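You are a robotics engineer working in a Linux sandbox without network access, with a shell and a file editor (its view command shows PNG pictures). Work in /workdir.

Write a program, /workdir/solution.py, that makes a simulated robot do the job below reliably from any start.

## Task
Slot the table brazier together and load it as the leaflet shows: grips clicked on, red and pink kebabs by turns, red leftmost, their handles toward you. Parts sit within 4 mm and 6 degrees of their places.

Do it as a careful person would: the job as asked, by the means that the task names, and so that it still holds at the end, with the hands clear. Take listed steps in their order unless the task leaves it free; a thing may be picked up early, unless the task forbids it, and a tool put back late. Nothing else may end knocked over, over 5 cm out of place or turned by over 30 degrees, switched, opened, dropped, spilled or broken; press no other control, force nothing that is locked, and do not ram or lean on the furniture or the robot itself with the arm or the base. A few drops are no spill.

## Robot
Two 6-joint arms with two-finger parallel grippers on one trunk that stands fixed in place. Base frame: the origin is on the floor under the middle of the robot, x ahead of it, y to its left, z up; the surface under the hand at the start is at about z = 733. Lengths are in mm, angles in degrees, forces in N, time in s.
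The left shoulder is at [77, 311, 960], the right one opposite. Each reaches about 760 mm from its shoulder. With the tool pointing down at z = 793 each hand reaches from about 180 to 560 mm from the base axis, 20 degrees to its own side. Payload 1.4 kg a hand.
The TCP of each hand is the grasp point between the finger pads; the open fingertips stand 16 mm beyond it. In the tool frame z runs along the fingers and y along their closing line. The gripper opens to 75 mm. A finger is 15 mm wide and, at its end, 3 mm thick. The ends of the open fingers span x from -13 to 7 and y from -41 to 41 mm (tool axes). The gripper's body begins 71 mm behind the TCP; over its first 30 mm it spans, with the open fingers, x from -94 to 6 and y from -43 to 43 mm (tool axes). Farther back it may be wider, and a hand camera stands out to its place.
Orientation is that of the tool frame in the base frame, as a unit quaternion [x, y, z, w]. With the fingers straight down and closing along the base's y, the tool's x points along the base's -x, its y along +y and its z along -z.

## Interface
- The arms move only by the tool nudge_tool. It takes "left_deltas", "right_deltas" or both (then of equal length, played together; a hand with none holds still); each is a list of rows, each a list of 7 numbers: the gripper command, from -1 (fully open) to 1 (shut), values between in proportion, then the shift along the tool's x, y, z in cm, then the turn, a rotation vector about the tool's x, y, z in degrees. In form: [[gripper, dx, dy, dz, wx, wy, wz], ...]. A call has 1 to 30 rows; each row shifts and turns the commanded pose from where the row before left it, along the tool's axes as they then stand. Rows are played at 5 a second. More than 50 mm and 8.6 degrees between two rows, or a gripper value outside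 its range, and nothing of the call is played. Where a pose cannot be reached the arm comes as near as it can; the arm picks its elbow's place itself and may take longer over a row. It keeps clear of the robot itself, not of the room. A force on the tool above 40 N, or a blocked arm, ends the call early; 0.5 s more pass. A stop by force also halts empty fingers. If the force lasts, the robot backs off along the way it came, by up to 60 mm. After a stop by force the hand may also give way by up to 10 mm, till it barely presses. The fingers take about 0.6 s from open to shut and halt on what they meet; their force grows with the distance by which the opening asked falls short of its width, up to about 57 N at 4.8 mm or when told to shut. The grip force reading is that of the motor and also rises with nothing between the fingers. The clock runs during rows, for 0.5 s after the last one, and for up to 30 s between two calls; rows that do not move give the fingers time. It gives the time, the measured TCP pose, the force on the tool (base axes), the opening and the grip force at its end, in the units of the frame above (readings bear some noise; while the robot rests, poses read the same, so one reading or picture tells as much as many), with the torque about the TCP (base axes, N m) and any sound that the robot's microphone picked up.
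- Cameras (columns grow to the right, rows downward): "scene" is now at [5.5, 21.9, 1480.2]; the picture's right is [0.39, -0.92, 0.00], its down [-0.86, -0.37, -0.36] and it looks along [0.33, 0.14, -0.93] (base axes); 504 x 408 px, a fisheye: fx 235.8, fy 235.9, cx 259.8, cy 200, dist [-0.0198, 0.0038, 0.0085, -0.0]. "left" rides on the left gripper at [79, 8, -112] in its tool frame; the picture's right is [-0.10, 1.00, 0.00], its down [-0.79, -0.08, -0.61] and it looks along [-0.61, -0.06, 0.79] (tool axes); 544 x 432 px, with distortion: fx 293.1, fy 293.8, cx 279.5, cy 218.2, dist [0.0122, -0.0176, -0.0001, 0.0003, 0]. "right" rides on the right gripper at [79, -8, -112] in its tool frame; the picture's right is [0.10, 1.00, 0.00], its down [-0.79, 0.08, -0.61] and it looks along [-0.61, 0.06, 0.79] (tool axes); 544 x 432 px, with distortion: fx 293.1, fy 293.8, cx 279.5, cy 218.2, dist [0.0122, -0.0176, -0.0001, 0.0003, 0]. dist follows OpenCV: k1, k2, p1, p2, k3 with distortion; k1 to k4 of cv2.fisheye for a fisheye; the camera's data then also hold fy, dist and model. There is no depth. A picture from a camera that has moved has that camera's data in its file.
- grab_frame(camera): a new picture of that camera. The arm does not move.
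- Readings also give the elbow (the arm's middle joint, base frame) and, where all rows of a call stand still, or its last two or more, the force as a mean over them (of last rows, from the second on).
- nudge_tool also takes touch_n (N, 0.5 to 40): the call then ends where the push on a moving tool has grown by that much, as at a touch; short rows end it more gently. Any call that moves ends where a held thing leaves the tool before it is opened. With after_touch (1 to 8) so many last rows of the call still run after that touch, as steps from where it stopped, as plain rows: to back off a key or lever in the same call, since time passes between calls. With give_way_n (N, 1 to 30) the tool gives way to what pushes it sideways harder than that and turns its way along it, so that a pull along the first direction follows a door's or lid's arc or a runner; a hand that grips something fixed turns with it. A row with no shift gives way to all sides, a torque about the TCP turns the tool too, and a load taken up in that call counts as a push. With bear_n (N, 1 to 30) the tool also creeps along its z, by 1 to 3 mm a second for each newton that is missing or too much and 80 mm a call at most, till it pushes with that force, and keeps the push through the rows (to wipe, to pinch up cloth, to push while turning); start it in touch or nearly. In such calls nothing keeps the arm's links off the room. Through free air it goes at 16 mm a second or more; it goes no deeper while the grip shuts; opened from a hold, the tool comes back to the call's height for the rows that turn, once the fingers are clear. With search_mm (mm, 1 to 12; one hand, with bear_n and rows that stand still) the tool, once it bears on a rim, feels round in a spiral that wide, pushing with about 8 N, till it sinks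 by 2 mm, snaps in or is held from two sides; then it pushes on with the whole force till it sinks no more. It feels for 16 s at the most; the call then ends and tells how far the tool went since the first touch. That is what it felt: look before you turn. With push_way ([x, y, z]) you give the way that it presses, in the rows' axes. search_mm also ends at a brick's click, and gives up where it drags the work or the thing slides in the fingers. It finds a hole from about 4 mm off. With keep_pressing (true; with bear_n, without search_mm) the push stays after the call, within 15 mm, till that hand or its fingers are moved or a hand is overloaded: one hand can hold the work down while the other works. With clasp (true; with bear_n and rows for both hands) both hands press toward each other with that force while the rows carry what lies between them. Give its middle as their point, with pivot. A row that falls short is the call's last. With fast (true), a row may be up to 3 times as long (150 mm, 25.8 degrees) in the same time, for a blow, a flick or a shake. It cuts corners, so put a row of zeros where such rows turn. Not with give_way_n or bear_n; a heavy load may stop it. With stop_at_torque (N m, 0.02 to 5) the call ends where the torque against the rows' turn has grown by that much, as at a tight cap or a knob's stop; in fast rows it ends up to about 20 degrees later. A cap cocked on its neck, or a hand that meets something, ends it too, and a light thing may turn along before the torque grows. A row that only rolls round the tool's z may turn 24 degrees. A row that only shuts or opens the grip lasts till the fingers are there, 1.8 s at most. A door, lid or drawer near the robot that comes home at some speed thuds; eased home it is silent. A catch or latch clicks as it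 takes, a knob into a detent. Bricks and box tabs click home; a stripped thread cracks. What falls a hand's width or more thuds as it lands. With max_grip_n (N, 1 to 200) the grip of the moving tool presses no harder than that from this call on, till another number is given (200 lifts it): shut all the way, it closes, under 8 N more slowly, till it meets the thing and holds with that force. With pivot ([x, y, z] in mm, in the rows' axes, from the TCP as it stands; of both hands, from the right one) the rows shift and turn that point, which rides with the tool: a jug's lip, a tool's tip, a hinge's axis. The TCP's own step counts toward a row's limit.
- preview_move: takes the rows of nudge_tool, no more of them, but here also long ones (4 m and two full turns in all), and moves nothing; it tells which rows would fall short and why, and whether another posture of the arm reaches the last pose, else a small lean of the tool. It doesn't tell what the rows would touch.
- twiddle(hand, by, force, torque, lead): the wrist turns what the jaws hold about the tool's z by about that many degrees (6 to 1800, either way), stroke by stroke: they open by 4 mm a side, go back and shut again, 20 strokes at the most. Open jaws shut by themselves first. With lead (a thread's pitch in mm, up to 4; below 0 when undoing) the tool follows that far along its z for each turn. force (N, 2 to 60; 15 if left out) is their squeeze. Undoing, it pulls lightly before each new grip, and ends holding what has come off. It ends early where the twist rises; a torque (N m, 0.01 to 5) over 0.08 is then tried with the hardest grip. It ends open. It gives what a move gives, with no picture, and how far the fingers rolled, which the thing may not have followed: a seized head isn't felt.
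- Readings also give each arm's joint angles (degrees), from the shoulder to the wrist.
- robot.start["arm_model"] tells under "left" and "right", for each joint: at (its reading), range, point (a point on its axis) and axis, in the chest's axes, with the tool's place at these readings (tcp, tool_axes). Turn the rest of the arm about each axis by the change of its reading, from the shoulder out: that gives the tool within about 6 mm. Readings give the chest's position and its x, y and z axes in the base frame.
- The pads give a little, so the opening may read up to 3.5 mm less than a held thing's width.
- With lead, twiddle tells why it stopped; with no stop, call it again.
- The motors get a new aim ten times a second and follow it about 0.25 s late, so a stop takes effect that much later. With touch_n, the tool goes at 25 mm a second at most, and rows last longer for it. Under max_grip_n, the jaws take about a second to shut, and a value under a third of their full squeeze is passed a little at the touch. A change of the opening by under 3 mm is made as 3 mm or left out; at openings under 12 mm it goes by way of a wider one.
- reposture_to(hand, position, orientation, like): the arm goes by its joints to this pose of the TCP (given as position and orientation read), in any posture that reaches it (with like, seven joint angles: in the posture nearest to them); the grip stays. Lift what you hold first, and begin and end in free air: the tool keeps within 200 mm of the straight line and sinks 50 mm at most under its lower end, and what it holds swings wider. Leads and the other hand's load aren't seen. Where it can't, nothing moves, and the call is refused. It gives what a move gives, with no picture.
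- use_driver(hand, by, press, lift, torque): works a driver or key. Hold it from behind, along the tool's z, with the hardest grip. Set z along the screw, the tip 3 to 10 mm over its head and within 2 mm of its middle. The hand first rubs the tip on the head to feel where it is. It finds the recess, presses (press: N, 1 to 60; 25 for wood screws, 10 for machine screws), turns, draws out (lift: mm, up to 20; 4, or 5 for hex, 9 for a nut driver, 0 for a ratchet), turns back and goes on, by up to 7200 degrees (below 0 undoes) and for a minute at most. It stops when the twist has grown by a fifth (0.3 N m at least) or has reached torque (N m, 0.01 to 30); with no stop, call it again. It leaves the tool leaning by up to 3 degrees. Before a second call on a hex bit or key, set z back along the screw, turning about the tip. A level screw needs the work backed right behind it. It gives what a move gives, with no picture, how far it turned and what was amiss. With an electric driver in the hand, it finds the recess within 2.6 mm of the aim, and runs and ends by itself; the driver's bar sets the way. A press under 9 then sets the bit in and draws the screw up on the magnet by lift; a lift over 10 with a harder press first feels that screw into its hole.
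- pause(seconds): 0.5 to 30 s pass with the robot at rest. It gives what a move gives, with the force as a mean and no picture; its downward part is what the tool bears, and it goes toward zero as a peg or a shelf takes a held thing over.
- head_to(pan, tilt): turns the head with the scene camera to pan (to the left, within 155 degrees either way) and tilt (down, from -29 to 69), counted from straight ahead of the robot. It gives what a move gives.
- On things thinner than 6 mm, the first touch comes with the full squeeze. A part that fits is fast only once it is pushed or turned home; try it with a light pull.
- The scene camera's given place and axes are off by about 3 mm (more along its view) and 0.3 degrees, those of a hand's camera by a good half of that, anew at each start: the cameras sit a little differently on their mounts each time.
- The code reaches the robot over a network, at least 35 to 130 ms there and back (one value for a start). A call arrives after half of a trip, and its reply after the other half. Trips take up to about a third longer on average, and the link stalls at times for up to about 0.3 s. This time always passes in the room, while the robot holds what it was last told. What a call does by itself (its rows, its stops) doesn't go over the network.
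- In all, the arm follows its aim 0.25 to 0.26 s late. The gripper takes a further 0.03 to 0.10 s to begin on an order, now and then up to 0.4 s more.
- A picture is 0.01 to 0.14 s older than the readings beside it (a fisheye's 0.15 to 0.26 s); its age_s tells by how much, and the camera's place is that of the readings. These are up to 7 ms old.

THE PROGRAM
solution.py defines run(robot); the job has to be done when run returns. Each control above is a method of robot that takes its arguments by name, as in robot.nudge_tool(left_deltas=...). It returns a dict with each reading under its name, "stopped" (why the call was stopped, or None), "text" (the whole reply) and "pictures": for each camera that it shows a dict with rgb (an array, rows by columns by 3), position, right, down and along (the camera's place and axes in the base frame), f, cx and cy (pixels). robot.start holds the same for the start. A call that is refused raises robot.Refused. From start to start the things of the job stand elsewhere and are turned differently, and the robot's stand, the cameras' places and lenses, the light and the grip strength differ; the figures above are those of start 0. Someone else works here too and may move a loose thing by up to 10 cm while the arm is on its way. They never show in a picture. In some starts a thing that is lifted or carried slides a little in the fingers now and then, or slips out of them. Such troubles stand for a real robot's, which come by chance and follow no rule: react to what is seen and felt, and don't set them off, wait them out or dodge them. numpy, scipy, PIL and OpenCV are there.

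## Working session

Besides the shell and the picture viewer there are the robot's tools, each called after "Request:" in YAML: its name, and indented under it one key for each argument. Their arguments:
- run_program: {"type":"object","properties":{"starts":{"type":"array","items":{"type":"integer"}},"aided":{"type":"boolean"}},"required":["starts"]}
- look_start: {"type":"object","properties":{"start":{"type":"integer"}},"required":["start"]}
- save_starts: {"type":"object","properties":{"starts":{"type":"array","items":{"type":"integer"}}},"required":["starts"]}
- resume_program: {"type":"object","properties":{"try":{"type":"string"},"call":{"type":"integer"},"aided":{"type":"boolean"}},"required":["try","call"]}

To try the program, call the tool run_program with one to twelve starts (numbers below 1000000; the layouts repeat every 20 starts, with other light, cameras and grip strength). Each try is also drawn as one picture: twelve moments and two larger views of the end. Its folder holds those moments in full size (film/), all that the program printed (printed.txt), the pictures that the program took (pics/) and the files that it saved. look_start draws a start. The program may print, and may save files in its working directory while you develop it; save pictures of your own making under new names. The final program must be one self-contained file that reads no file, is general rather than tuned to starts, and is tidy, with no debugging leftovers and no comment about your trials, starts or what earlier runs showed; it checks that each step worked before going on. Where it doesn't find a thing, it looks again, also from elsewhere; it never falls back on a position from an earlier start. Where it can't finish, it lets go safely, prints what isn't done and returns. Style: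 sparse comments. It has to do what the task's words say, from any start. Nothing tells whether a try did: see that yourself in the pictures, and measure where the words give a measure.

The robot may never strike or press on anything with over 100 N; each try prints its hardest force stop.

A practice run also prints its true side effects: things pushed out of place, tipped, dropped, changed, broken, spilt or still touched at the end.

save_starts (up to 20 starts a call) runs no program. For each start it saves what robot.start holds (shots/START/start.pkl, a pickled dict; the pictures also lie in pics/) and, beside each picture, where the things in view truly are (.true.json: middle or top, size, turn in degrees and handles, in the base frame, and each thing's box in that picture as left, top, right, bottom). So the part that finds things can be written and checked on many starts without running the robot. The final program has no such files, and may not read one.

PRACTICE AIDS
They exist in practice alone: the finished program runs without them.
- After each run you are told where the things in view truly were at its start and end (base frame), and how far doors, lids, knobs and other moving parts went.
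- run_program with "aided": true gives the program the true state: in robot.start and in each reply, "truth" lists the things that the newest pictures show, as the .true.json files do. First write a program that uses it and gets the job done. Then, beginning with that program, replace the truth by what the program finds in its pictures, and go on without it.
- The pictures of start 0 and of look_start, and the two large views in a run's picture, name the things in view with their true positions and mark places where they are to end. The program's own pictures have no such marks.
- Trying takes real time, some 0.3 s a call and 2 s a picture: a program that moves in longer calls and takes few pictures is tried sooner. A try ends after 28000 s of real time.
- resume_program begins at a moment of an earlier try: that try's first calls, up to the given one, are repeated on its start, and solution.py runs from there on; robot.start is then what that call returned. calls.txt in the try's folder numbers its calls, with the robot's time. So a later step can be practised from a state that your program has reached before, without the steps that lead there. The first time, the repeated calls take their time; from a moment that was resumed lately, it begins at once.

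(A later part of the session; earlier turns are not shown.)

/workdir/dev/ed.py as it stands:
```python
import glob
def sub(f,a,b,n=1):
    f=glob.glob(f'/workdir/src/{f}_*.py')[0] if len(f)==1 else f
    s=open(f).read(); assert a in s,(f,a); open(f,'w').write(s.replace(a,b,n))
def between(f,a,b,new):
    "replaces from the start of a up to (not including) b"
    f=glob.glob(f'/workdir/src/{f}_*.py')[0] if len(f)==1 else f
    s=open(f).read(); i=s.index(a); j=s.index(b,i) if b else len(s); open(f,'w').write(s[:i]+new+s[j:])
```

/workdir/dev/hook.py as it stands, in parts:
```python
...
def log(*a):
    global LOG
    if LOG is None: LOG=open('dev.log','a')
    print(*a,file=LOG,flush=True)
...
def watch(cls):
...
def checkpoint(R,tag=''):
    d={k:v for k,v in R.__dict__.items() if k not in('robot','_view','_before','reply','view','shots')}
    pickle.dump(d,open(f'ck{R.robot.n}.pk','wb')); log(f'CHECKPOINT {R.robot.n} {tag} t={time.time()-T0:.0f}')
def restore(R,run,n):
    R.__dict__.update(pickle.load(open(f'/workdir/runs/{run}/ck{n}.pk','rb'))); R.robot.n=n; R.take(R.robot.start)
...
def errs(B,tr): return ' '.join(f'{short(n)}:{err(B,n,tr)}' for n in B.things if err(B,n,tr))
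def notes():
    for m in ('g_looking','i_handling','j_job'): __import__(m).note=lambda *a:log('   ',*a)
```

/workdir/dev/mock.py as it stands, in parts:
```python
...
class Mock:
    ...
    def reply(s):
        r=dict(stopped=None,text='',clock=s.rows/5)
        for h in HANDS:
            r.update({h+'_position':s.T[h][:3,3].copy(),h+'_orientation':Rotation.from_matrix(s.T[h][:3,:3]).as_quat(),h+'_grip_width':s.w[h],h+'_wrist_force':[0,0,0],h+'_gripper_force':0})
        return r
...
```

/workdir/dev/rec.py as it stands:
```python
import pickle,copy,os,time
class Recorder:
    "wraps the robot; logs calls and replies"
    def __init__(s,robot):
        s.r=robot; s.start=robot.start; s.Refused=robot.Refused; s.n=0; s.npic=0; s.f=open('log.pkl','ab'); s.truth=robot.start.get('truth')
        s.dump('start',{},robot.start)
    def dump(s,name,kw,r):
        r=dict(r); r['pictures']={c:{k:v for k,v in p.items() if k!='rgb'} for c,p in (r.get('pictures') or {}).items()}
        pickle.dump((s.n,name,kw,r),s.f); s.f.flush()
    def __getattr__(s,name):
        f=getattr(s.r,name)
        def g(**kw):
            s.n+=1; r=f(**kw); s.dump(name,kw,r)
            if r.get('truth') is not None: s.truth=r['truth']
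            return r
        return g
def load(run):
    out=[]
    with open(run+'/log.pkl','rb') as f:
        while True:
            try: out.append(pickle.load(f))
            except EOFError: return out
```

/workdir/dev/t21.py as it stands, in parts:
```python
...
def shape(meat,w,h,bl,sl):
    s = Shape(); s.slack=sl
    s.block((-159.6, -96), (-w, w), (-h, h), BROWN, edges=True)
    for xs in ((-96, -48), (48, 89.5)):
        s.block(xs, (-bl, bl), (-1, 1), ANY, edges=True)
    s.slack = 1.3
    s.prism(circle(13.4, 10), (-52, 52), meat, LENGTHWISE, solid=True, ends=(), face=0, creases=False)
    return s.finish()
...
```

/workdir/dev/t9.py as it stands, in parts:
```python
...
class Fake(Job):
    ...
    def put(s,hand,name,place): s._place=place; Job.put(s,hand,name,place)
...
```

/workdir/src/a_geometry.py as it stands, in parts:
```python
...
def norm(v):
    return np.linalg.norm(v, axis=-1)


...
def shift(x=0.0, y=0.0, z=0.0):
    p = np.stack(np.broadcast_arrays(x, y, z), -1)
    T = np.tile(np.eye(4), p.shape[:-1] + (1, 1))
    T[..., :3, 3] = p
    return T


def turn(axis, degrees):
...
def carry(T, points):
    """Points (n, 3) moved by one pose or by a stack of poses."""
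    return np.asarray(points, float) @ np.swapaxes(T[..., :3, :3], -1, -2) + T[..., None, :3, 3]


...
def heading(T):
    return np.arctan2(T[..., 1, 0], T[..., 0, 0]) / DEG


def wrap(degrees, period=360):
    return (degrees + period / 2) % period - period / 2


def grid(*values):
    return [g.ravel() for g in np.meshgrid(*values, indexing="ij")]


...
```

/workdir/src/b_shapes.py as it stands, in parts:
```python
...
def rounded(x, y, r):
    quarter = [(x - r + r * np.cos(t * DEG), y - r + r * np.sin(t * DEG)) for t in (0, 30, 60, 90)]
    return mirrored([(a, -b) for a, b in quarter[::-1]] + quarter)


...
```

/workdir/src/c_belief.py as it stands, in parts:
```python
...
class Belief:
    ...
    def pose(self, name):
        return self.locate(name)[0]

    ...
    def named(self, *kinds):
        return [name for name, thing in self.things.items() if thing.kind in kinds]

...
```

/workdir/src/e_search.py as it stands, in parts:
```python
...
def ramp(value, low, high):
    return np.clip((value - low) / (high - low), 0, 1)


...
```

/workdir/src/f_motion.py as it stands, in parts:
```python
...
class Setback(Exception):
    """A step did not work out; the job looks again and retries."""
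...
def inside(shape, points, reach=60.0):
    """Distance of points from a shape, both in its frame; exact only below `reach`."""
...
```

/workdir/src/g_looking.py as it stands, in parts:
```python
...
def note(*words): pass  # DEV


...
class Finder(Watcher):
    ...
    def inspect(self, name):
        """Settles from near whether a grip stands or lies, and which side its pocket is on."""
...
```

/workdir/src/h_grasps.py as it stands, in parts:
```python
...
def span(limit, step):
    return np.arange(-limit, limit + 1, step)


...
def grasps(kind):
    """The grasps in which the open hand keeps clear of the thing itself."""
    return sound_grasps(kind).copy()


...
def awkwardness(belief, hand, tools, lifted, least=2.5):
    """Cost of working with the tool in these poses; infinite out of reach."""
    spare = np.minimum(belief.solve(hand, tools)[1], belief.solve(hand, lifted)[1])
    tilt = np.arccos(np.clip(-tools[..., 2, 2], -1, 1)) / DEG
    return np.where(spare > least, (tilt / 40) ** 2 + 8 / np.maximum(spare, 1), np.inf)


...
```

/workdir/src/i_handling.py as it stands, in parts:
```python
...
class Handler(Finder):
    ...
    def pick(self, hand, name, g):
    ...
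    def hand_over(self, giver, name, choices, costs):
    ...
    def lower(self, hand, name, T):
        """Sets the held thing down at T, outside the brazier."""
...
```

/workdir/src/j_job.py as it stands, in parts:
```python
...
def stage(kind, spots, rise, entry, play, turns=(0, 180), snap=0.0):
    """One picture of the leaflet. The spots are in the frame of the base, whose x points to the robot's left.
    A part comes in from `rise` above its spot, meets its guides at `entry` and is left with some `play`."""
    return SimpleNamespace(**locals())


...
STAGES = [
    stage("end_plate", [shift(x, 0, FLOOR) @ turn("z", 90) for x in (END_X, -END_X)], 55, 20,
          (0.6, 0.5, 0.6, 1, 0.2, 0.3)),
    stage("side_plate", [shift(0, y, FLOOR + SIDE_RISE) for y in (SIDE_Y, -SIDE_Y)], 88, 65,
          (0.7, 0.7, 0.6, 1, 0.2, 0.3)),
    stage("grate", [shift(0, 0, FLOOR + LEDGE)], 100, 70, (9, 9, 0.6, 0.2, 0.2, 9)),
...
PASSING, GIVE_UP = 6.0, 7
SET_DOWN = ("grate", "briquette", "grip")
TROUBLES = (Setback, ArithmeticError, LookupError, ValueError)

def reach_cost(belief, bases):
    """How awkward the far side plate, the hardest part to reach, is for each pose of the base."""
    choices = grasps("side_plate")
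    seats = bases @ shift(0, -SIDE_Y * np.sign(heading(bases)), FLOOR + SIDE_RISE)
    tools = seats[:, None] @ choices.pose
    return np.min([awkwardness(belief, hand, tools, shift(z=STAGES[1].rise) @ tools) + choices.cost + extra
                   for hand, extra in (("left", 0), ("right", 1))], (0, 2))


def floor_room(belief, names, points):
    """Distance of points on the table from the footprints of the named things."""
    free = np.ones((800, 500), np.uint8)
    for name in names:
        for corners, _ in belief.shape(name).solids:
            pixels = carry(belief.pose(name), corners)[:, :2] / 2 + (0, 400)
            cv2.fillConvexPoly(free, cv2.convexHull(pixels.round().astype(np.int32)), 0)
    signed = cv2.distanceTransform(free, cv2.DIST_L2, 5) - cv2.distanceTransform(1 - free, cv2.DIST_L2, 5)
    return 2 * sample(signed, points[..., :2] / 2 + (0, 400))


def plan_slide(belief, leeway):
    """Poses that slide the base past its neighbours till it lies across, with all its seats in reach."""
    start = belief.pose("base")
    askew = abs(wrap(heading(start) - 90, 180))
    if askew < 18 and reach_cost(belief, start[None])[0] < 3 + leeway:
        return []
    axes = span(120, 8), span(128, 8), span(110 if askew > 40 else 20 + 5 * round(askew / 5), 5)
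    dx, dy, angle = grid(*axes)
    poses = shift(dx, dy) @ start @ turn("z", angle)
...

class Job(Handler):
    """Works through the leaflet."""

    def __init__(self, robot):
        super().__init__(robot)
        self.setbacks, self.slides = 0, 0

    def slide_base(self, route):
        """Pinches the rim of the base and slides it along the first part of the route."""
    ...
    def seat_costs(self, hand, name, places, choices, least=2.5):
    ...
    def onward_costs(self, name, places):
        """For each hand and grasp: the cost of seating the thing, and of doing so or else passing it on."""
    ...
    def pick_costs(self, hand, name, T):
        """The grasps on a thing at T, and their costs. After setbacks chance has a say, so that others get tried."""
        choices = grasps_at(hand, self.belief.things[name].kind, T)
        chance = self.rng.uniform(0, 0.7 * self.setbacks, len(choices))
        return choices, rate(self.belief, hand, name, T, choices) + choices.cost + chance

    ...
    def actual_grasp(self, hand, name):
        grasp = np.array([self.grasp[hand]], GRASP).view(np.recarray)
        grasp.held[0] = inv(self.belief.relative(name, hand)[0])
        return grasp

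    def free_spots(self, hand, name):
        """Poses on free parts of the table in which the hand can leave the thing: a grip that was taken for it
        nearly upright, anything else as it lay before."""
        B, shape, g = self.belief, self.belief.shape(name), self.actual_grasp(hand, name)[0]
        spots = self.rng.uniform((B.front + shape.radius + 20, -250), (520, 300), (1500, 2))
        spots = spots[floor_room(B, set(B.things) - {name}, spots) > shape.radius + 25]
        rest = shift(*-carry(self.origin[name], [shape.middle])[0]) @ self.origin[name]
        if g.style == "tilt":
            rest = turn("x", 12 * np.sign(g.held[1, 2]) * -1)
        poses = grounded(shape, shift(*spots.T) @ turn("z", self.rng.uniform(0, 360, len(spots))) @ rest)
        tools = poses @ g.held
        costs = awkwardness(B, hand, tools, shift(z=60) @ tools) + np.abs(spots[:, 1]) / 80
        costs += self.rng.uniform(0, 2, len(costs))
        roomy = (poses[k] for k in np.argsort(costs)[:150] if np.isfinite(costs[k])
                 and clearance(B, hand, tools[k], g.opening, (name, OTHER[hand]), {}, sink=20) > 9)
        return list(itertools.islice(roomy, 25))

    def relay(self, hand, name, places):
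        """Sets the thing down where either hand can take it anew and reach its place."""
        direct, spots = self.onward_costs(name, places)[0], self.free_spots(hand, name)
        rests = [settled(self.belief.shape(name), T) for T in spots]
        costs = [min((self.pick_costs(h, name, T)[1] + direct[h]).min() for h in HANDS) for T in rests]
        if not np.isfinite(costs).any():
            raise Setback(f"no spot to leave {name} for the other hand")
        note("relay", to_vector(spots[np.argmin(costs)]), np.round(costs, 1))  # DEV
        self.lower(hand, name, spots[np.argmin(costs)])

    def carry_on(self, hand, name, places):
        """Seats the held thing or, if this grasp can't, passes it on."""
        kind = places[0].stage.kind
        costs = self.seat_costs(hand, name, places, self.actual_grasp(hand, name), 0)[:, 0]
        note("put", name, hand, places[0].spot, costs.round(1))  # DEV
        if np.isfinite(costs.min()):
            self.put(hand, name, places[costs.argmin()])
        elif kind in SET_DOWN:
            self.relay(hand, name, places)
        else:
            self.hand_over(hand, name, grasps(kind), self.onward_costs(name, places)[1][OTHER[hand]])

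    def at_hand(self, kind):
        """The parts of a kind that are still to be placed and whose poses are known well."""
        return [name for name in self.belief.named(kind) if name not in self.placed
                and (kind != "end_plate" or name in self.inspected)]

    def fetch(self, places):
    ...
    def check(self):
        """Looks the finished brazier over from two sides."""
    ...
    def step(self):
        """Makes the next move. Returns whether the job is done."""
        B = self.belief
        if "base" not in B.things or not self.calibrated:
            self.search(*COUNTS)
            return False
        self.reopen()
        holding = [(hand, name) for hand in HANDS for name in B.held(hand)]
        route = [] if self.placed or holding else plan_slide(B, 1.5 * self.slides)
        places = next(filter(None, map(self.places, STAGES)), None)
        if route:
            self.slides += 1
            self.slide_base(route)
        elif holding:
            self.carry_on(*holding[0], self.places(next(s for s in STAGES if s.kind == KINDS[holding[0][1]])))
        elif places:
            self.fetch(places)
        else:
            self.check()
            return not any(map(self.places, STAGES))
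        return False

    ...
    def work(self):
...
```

```bash
cd /workdir/dev && python3 - <<'E'
from ed import *
between('j','def reach_cost(','def floor_room(','''def reach_cost(belief, bases):
    """How awkward the far side plate and the grate, the hardest parts to seat, are for each pose of the base."""
    bases = bases @ turn("z", 180 * (heading(bases) < 0))

    def seating(hand, stage):
        choices = grasps(stage.kind)
        tools = (bases @ stage.spots[-1])[:, None] @ choices.pose[choices.cost == 0]
        return awkwardness(belief, hand, tools, shift(z=stage.rise) @ tools, 4).min(1)

    plate = np.minimum(seating("left", STAGES[1]), seating("right", STAGES[1]) + 1)
    return np.minimum(np.maximum(plate, 1.3 * seating("left", STAGES[2])), 8)


''')
between('j','def plan_slide(','class Job(','''def rim_room(belief, names, bases):
    """Room between the named things and the rim of the base, for each of its poses."""
    ring = np.array(rounded(150, 102.5, 10))
    rim = np.vstack([np.linspace(a, b, int(norm(a - b) / 14) + 1, False) for a, b in zip(ring, np.roll(ring, 1, 0))])
    return floor_room(belief, names, carry(bases, np.c_[rim, np.zeros(len(rim))])).min(1)


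def plan_slide(belief, leeway):
    """Poses that slide the base past its neighbours till it lies across, with all its seats in reach.
    Small things may be in the way, at a price."""
    start, small = belief.pose("base"), belief.named(*SMALL)
    askew = abs(wrap(heading(start) - 90, 180))
    if askew < 18 and reach_cost(belief, start[None])[0] < 2.8 + leeway:
        return []
    axes = span(120, 8), span(128, 8), span(110 if askew > 40 else 20 + 5 * round(askew / 5), 5)
    dx, dy, angle = grid(*axes)
    poses = shift(dx, dy) @ start @ turn("z", angle)
    room = rim_room(belief, set(belief.things) - {"base", *small}, poses)
    crowding = np.minimum(np.exp((14 - room) / 5), 1e4)
    spacing = np.array([rim_room(belief, [name], poses) for name in small]).reshape(-1, len(poses))
    hindrance = crowding + 5 * ramp(spacing, 18, 8).sum(0)
    index = np.arange(len(poses)).reshape([len(axis) for axis in axes])
    edges = []
    for step in list(itertools.product((-1, 0, 1), repeat=3))[14:]:
        a, b = (index[tuple(slice(max(s * k, 0), n + min(s * k, 0)) for k, n in zip(step, index.shape))].ravel()
                for s in (1, -1))
        edges.append((norm(np.array(step) * (8, 8, 12)) * (1 + (hindrance[a] + hindrance[b]) / 4), a, b))
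    weight, a, b = np.concatenate(edges, 1)
    graph = coo_matrix((weight, (a.astype(int), b.astype(int))), (len(poses),) * 2)
    cost, before = dijkstra(graph, False, len(poses) // 2, return_predecessors=True)
    askew = np.abs(wrap(heading(poses) - 90, 180))
    cost += np.where(askew < 14, 60 * crowding + 120 * ramp(spacing, 32, 20).sum(0) + 2 * askew, np.inf)
    goals = np.argsort(cost + 6 * np.maximum(poses[:, 0, 3] - 500, 0))[:1200]
    route = [goals[np.argmin(cost[goals] + 25 * reach_cost(belief, poses[goals]) ** 3)]]
    while before[route[-1]] >= 0:
        route.append(before[route[-1]])
    note("slide", poses[route[0]][:2, 3], heading(poses[route[0]]), room[route[::-1]].round(), reach_cost(belief, poses[route[:1]]))  # DEV
    return list(poses[route[-2::-1]])


def blockers(belief, route):
    """The small things that the base would brush on its route, or hem in at the end."""
    rooms = {name: rim_room(belief, [name], np.array(route)) for name in belief.named(*SMALL) * bool(route)}
    return [name for name, room in rooms.items() if room.min() < 8 or room[-1] < 20]


''')
sub('j','''SET_DOWN = ("grate", "briquette", "grip")''','''SMALL = ("briquette", "grip")
SET_DOWN = ("grate",) + SMALL''')
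sub('j','''        self.setbacks, self.slides = 0, 0''','''        self.setbacks, self.slides, self.route = 0, 0, []''')
sub('j','''        spots = spots[floor_room(B, set(B.things) - {name}, spots) > shape.radius + 25]
''','''        spots = spots[floor_room(B, set(B.things) - {name}, spots) > shape.radius + 25]
        for T in self.route:
            spots = spots[inside(SHAPES["base"], carry(inv(T), np.c_[spots, [TABLE + 6] * len(spots)]), 99) > 75]
''')
between('j','        route = [] if self.placed or holding','        else:\n            self.check()','''        if not holding:
            self.route = [] if self.placed else plan_slide(B, 1.0 * self.slides)
        due = next(filter(self.places, STAGES), None)
        if holding:
            self.carry_on(*holding[0], due)
        elif blockers(B, self.route):
            self.clear_away(blockers(B, self.route)[0])
        elif self.route:
            self.slides += 1
            self.slide_base(self.route)
        elif due:
            self.fetch(self.places(due))
''')
between('j','    def carry_on(','    def at_hand(','''    def carry_on(self, hand, name, due):
        """Seats the held thing or, if this grasp can't or its turn has not come, passes it on."""
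        kind = KINDS[name]
        places = self.places(next(stage for stage in STAGES if stage.kind == kind))
        costs = self.seat_costs(hand, name, places, self.actual_grasp(hand, name), 0)[:, 0]
        note("put", name, hand, places[0].spot, costs.round(1))  # DEV
        if kind == due.kind and np.isfinite(costs.min()):
            self.put(hand, name, places[costs.argmin()])
        elif kind in SET_DOWN:
            self.relay(hand, name, places)
        elif kind != due.kind:
            self.lower(hand, name, self.origin[name])
        else:
            self.hand_over(hand, name, grasps(kind), self.onward_costs(name, places)[1][OTHER[hand]])

    def clear_away(self, name):
        """Picks up a thing that is in the way of the base."""
        if KINDS[name] == "grip" and name not in self.inspected:
            self.inspect(name)
        options = [(cost, hand, g) for hand in HANDS for g, cost in zip(*self.pick_costs(hand, name, self.belief.pose(name)))]
        cost, hand, g = min(options, key=lambda option: option[0])
        if not np.isfinite(cost):
            raise Setback(f"no way to move {name} aside")
        self.pick(hand, name, g)

''')
sub('j','''        costs = [min((self.pick_costs(h, name, T)[1] + direct[h]).min() for h in HANDS) for T in rests]
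''','''        costs = [min((self.pick_costs(h, name, T)[1] + np.minimum(direct[h], 30)).min() for h in HANDS) for T in rests]
''')
E
grep -n "def step" -A28 ../src/j_job.py; (OMP_NUM_THREADS=1 timeout 550 python3 t9.py 1 18 0 2 3 5 6 7 8 > /tmp/a.txt 2>&1 &  OMP_NUM_THREADS=1 timeout 550 python3 t9.py 9 10 11 12 13 14 15 16 17 19 > /tmp/b.txt 2>&1; wait); cat /tmp/a.txt /tmp/b.txt | cut -c1-200
```

```text
294:    def step(self):
295-        """Makes the next move. Returns whether the job is done."""
296-        B = self.belief
297-        if "base" not in B.things or not self.calibrated:
298-            self.search(*COUNTS)
299-            return False
300-        self.reopen()
301-        holding = [(hand, name) for hand in HANDS for name in B.held(hand)]
302-        if not holding:
303-            self.route = [] if self.placed else plan_slide(B, 1.0 * self.slides)
304-        due = next(filter(self.places, STAGES), None)
305-        if holding:
306-            self.carry_on(*holding[0], due)
307-        elif blockers(B, self.route):
308-            self.clear_away(blockers(B, self.route)[0])
309-        elif self.route:
310-            self.slides += 1
311-            self.slide_base(self.route)
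312-        elif due:
313-            self.fetch(self.places(due))
314-        else:
315-            self.check()
316-            return not any(map(self.places, STAGES))
317-        return False
318-
319-    def back_off(self):
320-        """Ends all pressing, notes what has slipped away and lifts low hands clear."""
321-        B = self.belief
322-        for hand in HANDS:
1 [451. -57.] R_R_R_R_L0 LR1 L0 L1 L0 R0 R1 L0 R1 R0 R1 R2 R0 R1 R2  calls 298 pics 91 13s
18 [507.1 -14.8] L_R_R_L0 LR1 L0 LR1 L0 R0 R1 R_L0 R_L_R1 R0 R1 R2 R0 R1 R2  calls 348 pics 105 18s
0 [502.  109.9] L_L0 LR1 L0 L1 L0 L0 L1 R_L_L0 R_R_R1 L0 R1 R2 R0 R1 R2  calls 320 pics 97 15s
2 [454.  22.] L0 LR1 L0 L1 L0 L0 R1 R_L0 R_L_R1 R0 R1 R2 R0 R1 R2  calls 293 pics 91 15s
3 [513.  92.] L0 LR1 L0 L1 L0 L0 L1 R_L_L0 R_R_R1 R0 R1 R2 R0 R1 R2  calls 296 pics 95 15s
5 [483.  -2.] L0 LR1 L0 L1 L0 L0 R1 R_L_L0 R_L_R1 R0 R1 R2 R0 R1 R2  calls 316 pics 95 16s
6 [488.  82.] L0 LR1 L0 L1 L0 L0 L1 R_L0 R_R_R1 L0 R1 R2 R0 R1 R2  calls 288 pics 91 16s
7 [501.6 161.6] L_L_L0 L1 L0 L1 L0 L0 L1 L_L_L0 R_L_L1 L0 R1 R2 R0 R1 R2  calls 338 pics 95 17s
8 [519.  -0.] L0 LR1 L0 L1 L0 L0 L1 R_L0 R_R1 R0 R1 R2 R0 R1 R2  calls 281 pics 87 12s
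9 [483.3  61.6] R_L_R_L0 LR1 L0 L1 L0 L0 R1 R_L_L0 R_L_R1 R0 R1 R2 R0 R1 R2  calls 363 pics 103 20s
10 [439. 113.] L0 L1 L0 L1 L0 L0 L1 R_L0 R_R_R1 L0 R1 R2 R0 R1 R2  calls 281 pics 87 15s
11 [495.5 109.4] L_L_L0 LR1 L0 L1 L0 L0 L1 L0 R_R1 L0 R1 R2 R0 R1 R2  calls 283 pics 89 15s
12 [473.  -1.] L0 LR1 L0 L1 L0 L0 R1 R_L_L0 R_L_R1 R0 R1 R2 R0 R1 R2  calls 313 pics 95 16s
13 [493.  84.] L0 LR1 L0 L1 L0 L0 L1 L0 R_L_R1 L0 R1 R2 R0 R1 R2  calls 271 pics 87 14s
14 [507. 110.] L0 L1 L0 L1 L0 L0 L1 L0 R_L_R1 L0 R1 R2 R0 R1 R2  calls 272 pics 83 13s
15 [563.6  75.7] L_L_L0 LR1 L0 L1 L0 L0 L1 R_L0 R_R_R1 R0 R1 R2 R0 R1 R2  calls 325 pics 95 15s
16 [515.4  74.3] L_LRL0 LR1 L0 L1 L0 L0 L1 L0 R1 R0 R1 R2 R0 R1 R2  calls 260 pics 89 11s
17 [491.  90.] LRL0 LR1 L0 L1 L0 L0 L_L1 L_L0 L_R1 L0 R1 R2 R0 R1 R2  calls 308 pics 99 17s
19 [518.3  73.8] L_L0 LR1 L0 L1 L0 L0 L1 R_L0 R_L_R1 R0 R1 R2 R0 R1 R2  calls 298 pics 93 14s
```

```bash
cd /workdir && cat > dev/driver.py <<'E'
import sys; sys.path[:0]=['/workdir/src','/workdir/dev']
import traceback
from j_job import *
from hook import *
notes(); watch(Watcher)
RESUME=None
STEPS=999
class Dev(Job):
    steps=0
    def step(s):
        checkpoint(s,' '.join(map(short,list(s.placed)[-1:]))+f" clock {s.reply['clock']:.0f} "+(errs(s.belief,s.robot.truth) if s.robot.truth else ''))
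        Dev.steps+=1
        if Dev.steps>STEPS: raise KeyboardInterrupt
        return Job.step(s)
def run(robot):
    R=Dev(Recorder(robot))
    if RESUME: restore(R,*RESUME)
    try: R.work()
    except KeyboardInterrupt: pass
    except Exception: log(traceback.format_exc())
    checkpoint(R,'end')
E
cat > dev/go.sh <<'E'
#!/bin/bash
# usage: go.sh [run ck [steps]]  -> writes the dev driver as solution.py
cd /workdir; cp dev/driver.py solution.py
if [ -n "$2" ]; then sed -i "s/^RESUME=None/RESUME=('$(basename runs/$1*)',$2)/" solution.py; fi
if [ -n "$3" ]; then sed -i "s/^STEPS=999/STEPS=$3/" solution.py; fi
grep -E "^(RESUME|STEPS)" solution.py
E
chmod +x dev/go.sh; dev/go.sh
```

```text
RESUME=None
STEPS=999
```

Request:
run_program:
  starts: [27]
  aided: true

```text
start 27: the program ran to its end; ended at 678 s after 408 calls; force stops 0; side effects: none; picture: runs/028_start27/film.png
truly, at the start (base frame, mm): brazier base middle [487.0, 194.0, 747.0], turned -178.0 degrees; brazier end plate middle [500.0, 480.0, 801.0], turned -90.0 degrees; notched side plate middle [390.0, 480.0, 776.0], turned -90.0 degrees; brazier end plate middle [555.0, 480.0, 801.0], turned -90.0 degrees; notched side plate middle [445.0, 480.0, 776.0], turned -90.0 degrees; coal grate middle [267.0, 498.0, 749.0], turned -84.0 degrees; charcoal briquette middle [242.0, 286.0, 749.0], turned 60.0 degrees; charcoal briquette middle [286.0, 174.0, 749.0], turned -96.0 degrees; lamb cube kebab middle [429.0, -104.0, 751.0], turned -73.0 degrees; minced kebab middle [456.0, -194.0, 751.0], turned -73.0 degrees; lamb cube kebab middle [443.0, -149.0, 751.0], turned -73.0 degrees; minced kebab middle [496.0, -329.0, 751.0], turned -73.0 degrees; lamb cube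 kebab middle [483.0, -284.0, 751.0], turned -73.0 degrees; minced kebab middle [469.0, -239.0, 751.0], turned -73.0 degrees; wooden carrying grip middle [275.0, 77.0, 739.0], turned 93.0 degrees; wooden carrying grip middle [235.0, -214.0, 739.0], turned 100.0 degrees
truly, at the end (base frame, mm): brazier base middle [433.0, 144.0, 747.0], turned 103.0 degrees; brazier end plate middle [405.0, 263.0, 803.0], turned -167.0 degrees; notched side plate middle [370.0, 129.0, 808.0], turned 103.0 degrees; brazier end plate middle [462.0, 25.0, 803.0], turned -167.0 degrees; notched side plate middle [497.0, 158.0, 808.0], turned 103.0 degrees; coal grate middle [434.0, 145.0, 791.0], turned -76.0 degrees; charcoal briquette middle [449.0, 77.0, 795.0], turned -77.0 degrees; charcoal briquette middle [418.0, 211.0, 795.0], turned -76.0 degrees; lamb cube kebab middle [429.0, -104.0, 751.0], turned -73.0 degrees; minced kebab middle [456.0, -194.0, 751.0], turned -73.0 degrees; lamb cube kebab middle [443.0, -149.0, 751.0], turned -73.0 degrees; minced kebab middle [496.0, -329.0, 751.0], turned -73.0 degrees; lamb cube kebab middle [483.0, -284.0, 751.0], turned -73.0 degrees; minced kebab middle [469.0, -239.0, 751.0], turned -73.0 degrees; wooden carrying grip middle [275.0, 77.0, 739.0], turned 93.0 degrees; wooden carrying grip middle [292.0, -52.0, 739.0], turned 126.0 degrees
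setback: lost sight of grip1
setback: lost sight of grip2
setback: lost sight of grip2
setback: lost sight of grip2
setback: lost sight of grip2
setback: lost sight of grip2
setback: lost sight of grip2
setback: lost sight of grip2
not done: red_kebab1, red_kebab2, red_kebab3, pink_kebab1, pink_kebab2, pink_kebab3, grip1, grip2
```

```bash
cd /workdir; cut -c1-200 runs/028_start27/dev.log | grep -v "^  \[" | head -150
```

```text
CHECKPOINT 0  clock 0  t=0
    fills
    end plates {'end_plate1': np.float64(0.724273660763842), 'end_plate2': np.float64(0.6972604618367394)}
CHECKPOINT 41  clock 84 B:3/0 G:5/0 S1:4/0 S2:4/0 r1:3/0 r2:4/0 r3:3/0 p1:3/0 p2:5/0 p3:4/0 Q1:4/1 Q2:4/0 g1:3/0/180 g2:4/3/177 E1:4/0/0 E2:4/0/1 t=69
    slide [445.8 151.5] -93.0858395436574 [23. 18. 12. 15. 19. 16. 14. 15. 14.  9. 13. 23. 19. 19. 23. 21. 27. 33.] [0.6]
    at grasp [0.1 0.3 0. ]
    closed 35.1 [-0.6 -0.1 -0.  -0.  -0.   0.1]
    in hand 35.1 [-0.4 -0.  -0.6 -0.1 -0.1  0.1]
CHECKPOINT 50  clock 102 B:3/0 G:5/0 S1:4/0 S2:4/0 r1:3/0 r2:4/0 r3:3/0 p1:3/0 p2:5/0 p3:4/0 Q1:3/1 Q2:4/0 g1:4/0/180 g2:4/3/177 E1:4/0/0 E2:4/0/1 t=82
    put briquette1 left ('briquette', 0) [inf inf]
    relay [254.  -49.5 748.7  -0.1   0.1 -71.2] [1.]
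CHECKPOINT 58  clock 112 B:3/0 G:5/0 S1:5/0 S2:4/0 r1:3/0 r2:4/0 r3:3/0 p1:3/0 p2:4/0 p3:4/0 Q1:3/1 Q2:4/0 g1:4/0/180 g2:4/3/177 E1:4/0/0 E2:4/0/1 t=91
    slide [437.9 135.3] 101.91015350532484 [23. 24. 27. 29. 32. 31. 31. 26. 25. 24. 27. 22. 25. 29. 36. 43. 39.] [0.6]
    at grasp [ 0.4 -0.3 -0.5]
    closed 2.9 [ 0.4  0.5 -0.5 -0.1  0.2 -0. ]
    slid [ 2.3  1.1 -0.6  0.4 -0.7 -0.5] [ 0.   0.2 -0.2 -3.8 -0.4  5.6]
CHECKPOINT 83  clock 145 B:4/0 G:5/0 S1:4/0 S2:4/0 r1:3/0 r2:4/0 r3:3/0 p1:3/0 p2:4/0 p3:4/0 Q1:3/1 Q2:4/0 g1:4/0/180 g2:4/3/177 E1:4/0/0 E2:4/0/1 t=123
    slide [433.  139.1] 103.44601189373428 [19. 23. 26. 23. 22. 28. 35. 41.] [0.5]
    at grasp [-0.8 -0.5 -0.4]
    closed 2.9 [ 0.   0.8 -0.8  0.1 -0.1  0. ]
    slid [ 0.4  0.6 -0.2  0.  -0.1 -0.3] [ 0.2  0.1 -0.2  0.4  0.1  5. ]
CHECKPOINT 100  clock 165 B:4/1 G:5/0 S1:4/0 S2:4/0 r1:3/0 r2:4/0 r3:3/0 p1:3/0 p2:4/0 p3:4/0 Q1:3/1 Q2:4/0 g1:4/0/180 g2:4/3/177 E1:4/0/0 E2:4/0/1 t=144
    choose ('left', 'end_plate2') flat [  1.4   0.  103.9 179.3   0.  -15.7] 0.8
    at grasp [-0.1  0.6 -0.2]
    closed 2.9 [ 0.5 -0.  -0.2 -0.1  0.1  0.1]
    in hand 2.9 [ 0.1 -0.   0.2 -0.1  0.5  0. ]
CHECKPOINT 110  clock 182 B:5/1 G:5/0 S1:4/0 S2:4/0 r1:3/0 r2:4/0 r3:3/0 p1:3/0 p2:5/0 p3:4/0 Q1:3/1 Q2:4/0 g1:4/0/180 g2:4/3/177 E1:4/0/0 E2:3/1/1 t=156
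    put end_plate2 left ('end_plate', 0) [0.3 inf]
    blind [-0.4 -0.5 27.2  0.   0.   0.1]
    mouth [-0.3  0.5 27.7  0.1  0.1  0.1] [0.5 0.2 0.6 0.1 0.2 0.1]
    down 10 [-0.1 -0.  10.   0.1  0.1 -0. ] [0.  0.1 0.1]
    down -3 [ 0.   0.8 -1.2  0.   0.1 -0.2] [ 0.1 -0.8  1.9]
    placed [-0.   0.3  0.2 -0.  -0.   0. ]
CHECKPOINT 122 E2 clock 201 B:4/1 G:5/0 S1:4/0 S2:4/0 r1:3/0 r2:4/0 r3:3/0 p1:3/0 p2:5/0 p3:4/0 Q1:3/1 Q2:4/0 g1:4/0/180 g2:4/3/177 E1:4/0/0 E2:4/1/0 t=178
    choose ('left', 'end_plate1') flat [ -4.    0.  102.9   0.  150.    0. ] 2.5
    at grasp [0.9 0.6 0.3]
    closed 2.9 [ 1.6  0.8 -0.5  0.1  0.1 -0.2]
    in hand 2.9 [ 1.2 -0.   0.3 -0.1  0.9  0.1]
CHECKPOINT 135 E2 clock 220 B:4/1 G:5/0 S1:4/0 S2:4/0 r1:3/0 r2:4/0 r3:3/0 p1:3/0 p2:5/0 p3:4/0 Q1:3/1 Q2:4/0 g1:4/0/180 g2:4/3/177 E1:3/0/1 E2:4/1/0 t=193
    put end_plate1 left ('end_plate', 1) [inf 0.8]
    blind [ 0.8  0.  27.   0.1  0.1  0.1]
    mouth [ 2.  -2.5 26.9 -0.2 -0.6 -0.2] [1.3 0.4 0.7 0.3 0.4 0.4]
    down 10 [ 0.4 -0.2 10.8  0.  -0.1  0. ] [ 0.4 -0.2  0.9]
    down -3 [ 0.3 -0.3 -1.7  0.2  0.  -0.1] [ 0.5 -0.6  1.3]
    placed [ 0.8 -0.2 -0.3  0.3  0.1 -0.2]
CHECKPOINT 148 E1 clock 239 B:4/1 G:5/0 S1:4/0 S2:4/0 r1:3/0 r2:4/0 r3:3/0 p1:3/0 p2:5/0 p3:4/0 Q1:4/1 Q2:4/0 g1:4/0/180 g2:4/3/177 E1:3/1/0 E2:5/1/0 t=214
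    choose ('left', 'side_plate1') flat [  0.9   0.   60.9 179.4   0.  -14.1] 0.6
    at grasp [ 0.1 -0.6  0.3]
    closed 2.9 [-0.5 -0.   0.1 -0.2 -0.3  0. ]
    in hand 2.9 [-0.6 -0.  -0.1 -0.  -0.2  0.1]
CHECKPOINT 157 E1 clock 255 B:4/1 G:5/0 S1:4/0 S2:4/0 r1:3/0 r2:4/0 r3:3/0 p1:3/0 p2:5/0 p3:4/0 Q1:4/1 Q2:4/0 g1:4/0/180 g2:4/3/177 E1:3/1/0 E2:5/1/0 t=227
    put side_plate1 left ('side_plate', 0) [0.3 inf]
    blind [ 0.7  0.3 72.   0.3 -0.2 -0. ]
    mouth [ 1.1  1.  71.6  0.3 -0.2 -0.1] [0.8 0.4 0.5 0.2 0.2 0.2]
    down 55 [ 0.7  0.2 56.3  0.1 -0.1  0.1] [-0.3  0.5  1.3]
    down -3 [ 0.  -1.1 -0.8 -0.1  0.1  0.1] [1.  0.3 2.3]
    placed [ 0.1 -0.4  0.2  0.2  0.   0.1]
CHECKPOINT 172 S1 clock 280 B:4/1 G:5/0 S1:3/0 S2:4/0 r1:3/0 r2:4/0 r3:3/0 p1:3/0 p2:4/0 p3:4/0 Q1:4/1 Q2:4/0 g1:3/0/180 g2:4/3/177 E1:2/1/1 E2:4/1/0 t=261
    choose ('left', 'side_plate2') flat [  0.9   0.   60.9 179.4   0.  -14.1] 0.8
    at grasp [-0.1  1.2 -0.2]
    closed 2.9 [ 1.1 -0.1 -0.2  0.2 -0.2  0.3]
    in hand 2.9 [ 1.5  0.1 -0.1 -0.6 -0.   0.2]
CHECKPOINT 181 S1 clock 297 B:4/1 G:5/0 S1:3/0 S2:4/0 r1:3/0 r2:4/0 r3:3/0 p1:3/0 p2:4/0 p3:4/0 Q1:4/1 Q2:4/0 g1:3/0/180 g2:4/3/177 E1:2/1/1 E2:4/1/0 t=274
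    put side_plate2 left ('side_plate', 1) [0.6 inf]
    blind [-1.  -1.8 73.5 -0.5 -0.1 -0.3]
    mouth [-0.5 -1.9 72.1 -0.4 -0.1 -0. ] [0.5 0.3 0.3 0.2 0.1 0.1]
    down 55 [ 0.1 -0.1 54.3 -0.2  0.3 -0.1] [-0.2  0.3 -0.7]
    down -3 [ 0.7 -1.3 -2.2 -0.2  0.  -0.1] [0.8 1.1 0.8]
    placed [-0.1 -0.2 -0.4  0.   0.1 -0.2]
CHECKPOINT 194 S2 clock 320 B:4/1 G:5/0 S1:3/0 S2:3/1 r1:3/0 r2:4/0 r3:3/0 p1:3/0 p2:4/0 p3:4/0 Q1:4/1 Q2:4/0 g1:3/0/180 g2:4/3/177 E1:2/1/0 E2:4/1/0 t=305
    choose ('left', 'grate') flat [   0.    -2.2   26.7 -118.7  118.7   16.7] 0.7
    at grasp [0.7 0.3 1. ]
    closed 5.7 [-0.5  0.4  0.   0.   0.2 -0. ]
    in hand 5.7 [-0.9  0.1  0.2  0.1  0.3  0. ]
CHECKPOINT 204 S2 clock 336 B:4/1 G:5/0 S1:3/0 S2:3/1 r1:3/0 r2:4/0 r3:3/0 p1:3/0 p2:4/0 p3:4/0 Q1:4/1 Q2:4/0 g1:3/0/180 g2:4/3/177 E1:2/1/0 E2:4/1/0 t=318
    put grate left ('grate', 0) [inf 0.4]
    blind [-0.9  0.1 77.8  0.1  0.1  0. ]
    mouth [-0.8 -0.1 77.7  0.2  0.  -0. ] [0.2 0.2 0.2 0.1 0.1 0.1]
    down 60 [-0.6  1.4 60.2 -0.  -0.2  0.3] [1.1 0.9 0.2]
    down -3 [ 0.3  0.5 -2.2 -0.  -0.   0.1] [ 0.6 -0.2  0.8]
    placed [ 0.6  0.5 -0.3  0.  -0.   0.1]
CHECKPOINT 218 G clock 359 B:4/1 G:5/0 S1:3/0 S2:3/1 r1:3/0 r2:4/0 r3:3/0 p1:3/0 p2:4/0 p3:4/0 Q1:4/1 Q2:4/0 g1:3/0/180 g2:4/3/177 E1:2/1/0 E2:4/1/0 t=343
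    choose ('left', 'briquette1') edge [  0.   0.  13.   0. 180.   0.] 1.9
    at grasp [ 0.4 -0.1  0.9]
    closed 35.4 [-0.2  0.1 -1.4 -0.2  0.2  0.1]
    in hand 35.4 [-0.5  0.  -1.5 -0.   0.2 -0. ]
CHECKPOINT 228 G clock 378 B:4/1 G:5/0 S1:3/0 S2:3/1 r1:3/0 r2:4/0 r3:3/0 p1:3/0 p2:4/0 p3:4/0 Q1:4/0 Q2:4/0 g1:3/0/180 g2:4/3/177 E1:2/1/0 E2:4/1/0 t=356
    put briquette1 left ('briquette', 0) [inf  2.]
    blind [ 0.7  0.1 17.1  0.1 -0.4  0.3]
    mouth [ 1.1  0.2 16.7  0.1 -0.4  0.1] [0.3 0.2 0.3 0.4 0.4 0.2]
    down -3 [-0.9 -0.4 -2.5 -0.1  0.1  0.2] [-0.5  0.8  0.5]
    placed [-0.3 -0.2 -0.6 -0.1 -0.   0. ]
CHECKPOINT 244 Q1 clock 401 B:4/1 G:4/0 S1:3/0 S2:3/1 r1:3/0 r2:4/0 r3:3/0 p1:3/0 p2:4/0 p3:4/0 Q1:4/0 Q2:4/0 g1:3/0/180 g2:4/3/177 E1:2/1/0 E2:3/1/0 t=379
    choose ('left', 'briquette2') edge [  2.3   0.   12.8 179.3   0.  -15.7] 2.7
    at grasp [-0.4  0.7  0.2]
    closed 35.1 [ 0.2 -1.  -0.7  0.3  0.1  0.1]
    in hand 35.1 [-0.4  0.  -0.7  0.1  0.1 -0.1]
CHECKPOINT 253 Q1 clock 420 B:4/1 G:4/0 S1:3/0 S2:3/1 r1:3/0 r2:4/0 r3:3/0 p1:3/0 p2:5/0 p3:4/0 Q1:4/0 Q2:4/1 g1:3/0/180 g2:4/3/177 E1:3/1/0 E2:3/1/0 t=392
    put briquette2 left ('briquette', 1) [2.1 inf]
    blind [ 0.4 -0.5 16.3 -0.2 -0.2 -0.2]
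    mouth [ 0.9 -0.8 16.  -0.2 -0.3 -0.2] [0.2 0.2 0.3 0.4 0.3 0.2]
    down -3 [-1.   0.3 -1.9 -0.1  0.  -0.2] [-0.1 -1.   1.2]
    placed [-1.2  0.1 -1.   0.2 -0.1 -0.1]
CHECKPOINT 268 Q2 clock 441 B:4/1 G:4/0 S1:3/0 S2:3/0 r1:3/0 r2:4/0 r3:3/0 p1:3/0 p2:5/0 p3:4/0 Q1:4/0 Q2:3/1 g1:3/0/180 g2:4/3/177 E1:3/1/0 E2:3/1/0 t=414
    pocket grip1 True -0.015
    pocket grip2 False -0.138
    choose ('left', 'grip1') flat [ -1.4   0.   23.9   0.  170.    0. ] 0.5
    Traceback (most recent call last):
  File "/workdir/src/j_job.py", line 375, in work
    if self.step():
       ~~~~~~~~~^^
  File "solution.py", line 14, in step
    return Job.step(s)
           ~~~~~~~~^^^
  File "/workdir/src/j_job.py", line 313, in step
    self.fetch(self.places(due))
    ~~~~~~~~~~^^^^^^^^^^^^^^^^^^
  File "/workdir/src/j_job.py", line 269, in fetch
    self.pick(*self.choose(self.at_hand(kind), places))
    ~~~~~~~~~^^^^^^^^^^^^^^^^^^^^^^^^^^^^^^^^^^^^^^^^^^
  File "/workdir/src/i_handling.py", line 69, in pick
    self.seize(hand, name, g)
    ~~~~~~~~~~^^^^^^^^^^^^^^^
  File "/workdir/src/i_handling.py", line 56, in seize
    self.confirm(name, hand)
    ~~~~~~~~~~~~^^^^^^^^^^^^
  File "/workdir/src/i_handling.py", line 20, in confirm
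    raise Lost(name)
f_motion.Lost: lost sight of grip1

    fills red_kebab1:0.62 red_kebab2:0.56 red_kebab3:0.58 pink_kebab1:0.72 pink_kebab2:0.70 pink_kebab3:0.61 grip1:0.54 grip2:0.68
CHECKPOINT 286 Q2 clock 483 B:4/1 G:4/0 S1:3/1 S2:3/0 r1:3/0 r2:4/0 r3:3/0 p1:3/0 p2:5/0 p3:4/0 Q1:4/0 Q2:3/1 g1:7/0/89 g2:5/1/1 E1:3/1/0 E2:4/1/0 t=448
    choose ('right', 'grip2') lying [   0.    11.1   13.     0.   127.3 -127.3] 24.8
    at grasp [-0.2  0.4  0.1]
    closed 25.0 [ 0.5 -0.7 -0.6  0.1  0.  -0.3]
    in hand 25.0 [ 0.3 -0.  -0.9 -0.  -0.   0.1]
CHECKPOINT 296 Q2 clock 500 B:4/1 G:4/0 S1:3/1 S2:3/0 r1:3/0 r2:4/0 r3:3/0 p1:3/0 p2:5/0 p3:4/0 Q1:4/0 Q2:3/1 g1:7/0/89 g2:5/0/0 E1:3/1/0 E2:4/1/0 t=462
    put grip2 right ('grip', 0) [inf inf]
    relay [264.9 -38.5 739.1  10.7 122.1 122. ] [15.5 16.9 42.6 42.6 15.5 42.5 42.6 42.5 42.5 17.1 42.9 15.1 42.6 42.5 42.7 15.1 17.4 42.7 42.6 42.9 42.9]
CHECKPOINT 305 Q2 clock 513 B:3/1 G:4/0 S1:3/1 S2:3/0 r1:3/0 r2:4/0 r3:3/0 p1:3/0 p2:5/0 p3:4/0 Q1:4/0 Q2:3/1 g1:7/0/89 g2:3/0/0 E1:2/1/0 E2:4/1/0 t=478
    choose ('right', 'grip2') lying [  0.   11.5  13.   69.3  69.3 -69.3] 24.7
    at grasp [-0.  -0.4  0.6]
    closed 59.3 [-0.6  0.1  0.6  0.1 -0.2 -0.3]
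    in hand 59.3 [-0.3  0.   0.6 -0.1  0.3  0.3]
CHECKPOINT 313 Q2 clock 524 B:3/1 G:4/0 S1:3/1 S2:3/0 r1:3/0 r2:4/0 r3:3/0 p1:3/0 p2:5/0 p3:4/0 Q1:4/0 Q2:3/1 g1:7/0/88 g2:4/1/1 E1:2/1/0 E2:4/1/0 t=488
    put grip2 right ('grip', 0) [inf inf]
    relay [ 249.6 -212.2  739.2   90.     5.1    5.1] [15.6 17.  42.5 18.1 15.5 42.5 16.8 42.8 16.5 17.  42.5 14.4 15.8]
CHECKPOINT 323 Q2 clock 540 B:3/1 G:4/0 S1:3/1 S2:2/0 r1:3/0 r2:4/0 r3:3/0 p1:3/0 p2:5/0 p3:4/0 Q1:4/0 Q2:3/1 g1:7/0/88 g2:4/1/1 E1:2/1/0 E2:4/1/0 t=508
    choose ('right', 'grip2') tilt [  0.   12.   21.9  90.7  90.7 -52.4] 13.9
    at grasp [-0.4  0.2 -0.1]
```

```bash
cd /workdir && cat > dev/lg.py <<'E'
import sys,re,glob
"lg.py RUN [from_call [to_call]] [-p]: compact dev.log"
a=[x for x in sys.argv[1:] if x[0]!='-']; P='-p' in sys.argv; S='-s' in sys.argv
lo=int(a[1]) if len(a)>1 else 0; hi=int(a[2]) if len(a)>2 else 1e9; n=0; tb=None
for l in open(glob.glob(f'/workdir/runs/{a[0]}*/dev.log')[0]):
    m=re.match(r'(?:CHECKPOINT |  \[)(\d+)',l)
    if m: n=int(m[1])
    if not lo<=n<=hi: continue
    l=l.rstrip()
    if 'Traceback' in l: tb=[]; continue
    if tb is not None:
        m=re.match(r'  File .*line (\d+), in (\S+)',l)
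        if m: tb.append(m[2]+':'+m[1])
        elif l[:1] not in(' ',''): print('  !!',l,' '.join(tb[3:])); tb=None
        continue
    if not l: continue
    if l.startswith('CHECK'):
        w=l.split(); keep=[x for x in w[1:] if ':' not in x or float(x.split(':')[1].split('/')[0])>6 or float(x.split('/')[1])>4 or (x.count('/')==2 and 8<float(x.split('/')[2])<150)]
        print('CK',' '.join(keep))
    elif l.startswith('  ['):
        if P: print(l)
    elif not S or l.split()[0] in('choose','end','pocket','slide','relay','check'): print(' ',re.sub(r'\s+',' ',l.replace('np.float64','')).replace('[ ','[').strip()[:170])
E
python3 dev/lg.py 028 268 286 -p; python3 dev/lg.py 028 323 400 -p
```

```text
  [268] L G:81/90/1.2 S1:56/93/1.3 S2:46/89/1.5 Q2*:28/89/1.2
  placed [-1.2 0.1 -1. 0.2 -0.1 -0.1]
CK 268 Q2 clock 441 t=414
  [271] L g1:14/60/0.8 r3:17/88/0.9 E1:17/89/0.3 S1:28/90/1.0
  pocket grip1 True -0.015
  [275] R T:16/82/1.3 g2:12/78/1.4 S1:32/78/1.2 g1:12/18/0.5
  pocket grip2 False -0.138
  choose ('left', 'grip1') flat [-1.4 0. 23.9 0. 170. 0. ] 0.5
  [279] L S1:34/85/1.3 B:8/97/0.8 g1*:14/14/0.9
  !! f_motion.Lost: lost sight of grip1 fetch:269 pick:69 seize:56 confirm:20
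  fills red_kebab1:0.62 red_kebab2:0.56 red_kebab3:0.58 pink_kebab1:0.72 pink_kebab2:0.70 pink_kebab3:0.61 grip1:0.54 grip2:0.68
  [284] L T:15/98/0.2 r1:20/77/1.1 r3:17/88/0.3 E1:15/88/0.4
  [286] L r3:26/92/0.7 r1:26/94/0.8 p1:25/87/0.4 S1:58/92/1.7
CK 286 Q2 clock 483 g1:7/0/89 t=448
  choose ('right', 'grip2') lying [0. 11.1 13. 0. 127.3 -127.3] 24.8
  [323] R p1:21/84/0.2 r1:20/62/0.7 p3:16/83/0.6 g2*:14/83/0.9
CK 323 Q2 clock 540 g1:7/0/88 t=508
  choose ('right', 'grip2') tilt [0. 12. 21.9 90.7 90.7 -52.4] 13.9
  [326] R r3:17/58/0.9 p1:14/60/1.1 r1:13/88/0.6 g2*:11/91/0.8
  at grasp [-0.4 0.2 -0.1]
  closed 59.0 [-0.2 0.2 -0.6 -0. -0.1 -0.5]
  [332] R r3:22/62/0.2 r1:17/90/1.1 p1:18/65/1.2 g2*:10/99/0.9
  in hand 59.0 [0.1 -0. -1.4 0. 0.1 -0.1]
CK 332 Q2 clock 550 g1:7/0/88 t=517
  put grip2 right ('grip', 0) [inf inf]
  relay [308. -38.6 733.9 7.5 12.3 116.6] [1.3 0.9 1.2 1.1 0.7 1.3 0.5 32.3 30.7]
  [334] R r3:26/81/1.3 g1:18/32/1.0 S1:38/87/3.4 g2*:10/97/0.6
  [340] R S1:53/81/2.0 g1:17/41/1.7 r3:19/81/1.2 g2*:13/1/0.1
  [341] S G:37/80/0.1 p2:11/81/0.2 T:7/91/0.1 g2*:0/0/0.0
  !! f_motion.Lost: lost sight of grip2 carry_on:238 relay:227 lower:164 confirm:20
  fills red_kebab1:0.59 red_kebab2:0.53 red_kebab3:0.54 pink_kebab1:0.72 pink_kebab2:0.69 pink_kebab3:0.61 grip1:0.73 grip2:-0.91
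  [346] R p3:23/81/1.1 p1:20/75/0.2 T:14/96/0.5 r1:17/93/0.2
CK 346 Q2 clock 572 g1:7/0/88 t=541
  [348] R r3:22/86/0.5 r1:19/91/0.8 g2:17/86/1.6 T:13/80/0.6
  pocket grip2 False 0.01
  [350] R B:16/97/1.5 g2:13/72/0.5 g1:14/34/2.1
  pocket grip2 False 0.003
  [352] R S1:34/86/1.9 B:13/92/1.5 g2:10/84/0.6 T:8/77/0.7
  pocket grip2 False 0.018
  !! f_motion.Lost: lost sight of grip2 fetch:268 inspect:201
  fills red_kebab1:0.61 red_kebab2:0.54 red_kebab3:0.54 pink_kebab1:0.73 pink_kebab2:0.69 pink_kebab3:0.61 grip1:0.70 grip2:0.72
  [357] R p1:19/73/0.4 T:14/97/0.7 r1:17/89/0.3 r3:17/93/0.3
CK 357 Q2 clock 594 g1:7/0/88 t=561
  [359] R r1:22/89/2.2 g2:17/78/1.1 r3:18/88/0.8 S1:36/90/1.0
  pocket grip2 False -0.002
  [361] R r1:26/78/0.8 T:16/90/0.5 r3:21/65/0.8 g2:15/87/1.0
  pocket grip2 False -0.011
  [363] R T:14/93/1.7 r3:18/86/0.7 B:16/100/1.5 r1:16/92/0.5
  pocket grip2 False 0.012
  !! f_motion.Lost: lost sight of grip2 fetch:268 inspect:201
  fills red_kebab1:0.61 red_kebab2:0.53 red_kebab3:0.55 pink_kebab1:0.71 pink_kebab2:0.71 pink_kebab3:0.60 grip1:0.69 grip2:0.70
  [368] R r3:23/72/0.7 r1:21/87/0.8 p1:21/93/1.0 g2:14/89/1.7
CK 368 Q2 clock 613 g1:7/0/88 t=579
  [370] R g2:18/78/0.4 r3:17/93/0.9 g1:13/28/2.4 B:13/92/0.8
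  pocket grip2 False 0.004
  [372] R g2:13/73/1.6 S1:36/91/2.0 B:14/98/0.6 g1:13/27/0.6
  pocket grip2 False 0.002
  [374] R r3:22/95/3.2 r1:24/83/0.5 p1:15/85/0.2 g1:11/51/1.2
  pocket grip2 False 0.002
  !! f_motion.Lost: lost sight of grip2 fetch:268 inspect:201
  fills red_kebab1:0.59 red_kebab2:0.53 red_kebab3:0.54 pink_kebab1:0.71 pink_kebab2:0.70 pink_kebab3:0.62 grip1:0.70 grip2:0.70
  [379] R T:15/88/1.2 r1:17/91/0.2 r3:18/87/0.5 S1:40/92/1.4
CK 379 Q2 clock 633 g1:7/0/88 t=597
  [381] R r3:18/95/1.9 g2:15/79/1.4 T:12/91/0.6 g1:14/30/2.0
  pocket grip2 False -0.012
  [383] R r3:20/81/0.2 g2:10/82/0.5 B:17/100/1.4 T:10/89/0.2
  pocket grip2 False -0.011
  [385] R r3:18/93/1.2 B:18/95/0.5 T:12/94/0.2 g2:13/63/1.1
  pocket grip2 False -0.005
  !! f_motion.Lost: lost sight of grip2 fetch:268 inspect:201
  fills red_kebab1:0.61 red_kebab2:0.53 red_kebab3:0.54 pink_kebab1:0.71 pink_kebab2:0.69 pink_kebab3:0.62 grip1:0.71 grip2:0.75
  [390] R T:17/94/0.3 r2:22/75/0.8 r3:20/89/0.3 p3:19/79/0.2
CK 390 Q2 clock 649 g1:7/0/88 t=613
  [392] R r1:20/55/1.9 T:13/100/0.7 g2:14/100/0.8 g1:14/54/1.7
  pocket grip2 False 0.027
  [394] R T:13/100/1.4 r3:15/95/0.8 g2:13/55/0.9 B:13/98/1.1
  pocket grip2 False 0.006
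  [396] R T:12/96/0.5 r3:14/88/0.4 g2:10/83/1.3 r1:14/76/0.5
  pocket grip2 False 0.014
  !! f_motion.Lost: lost sight of grip2 fetch:268 inspect:201
  fills red_kebab1:0.59 red_kebab2:0.53 red_kebab3:0.53 pink_kebab1:0.73 pink_kebab2:0.71 pink_kebab3:0.61 grip1:0.73 grip2:0.70
```

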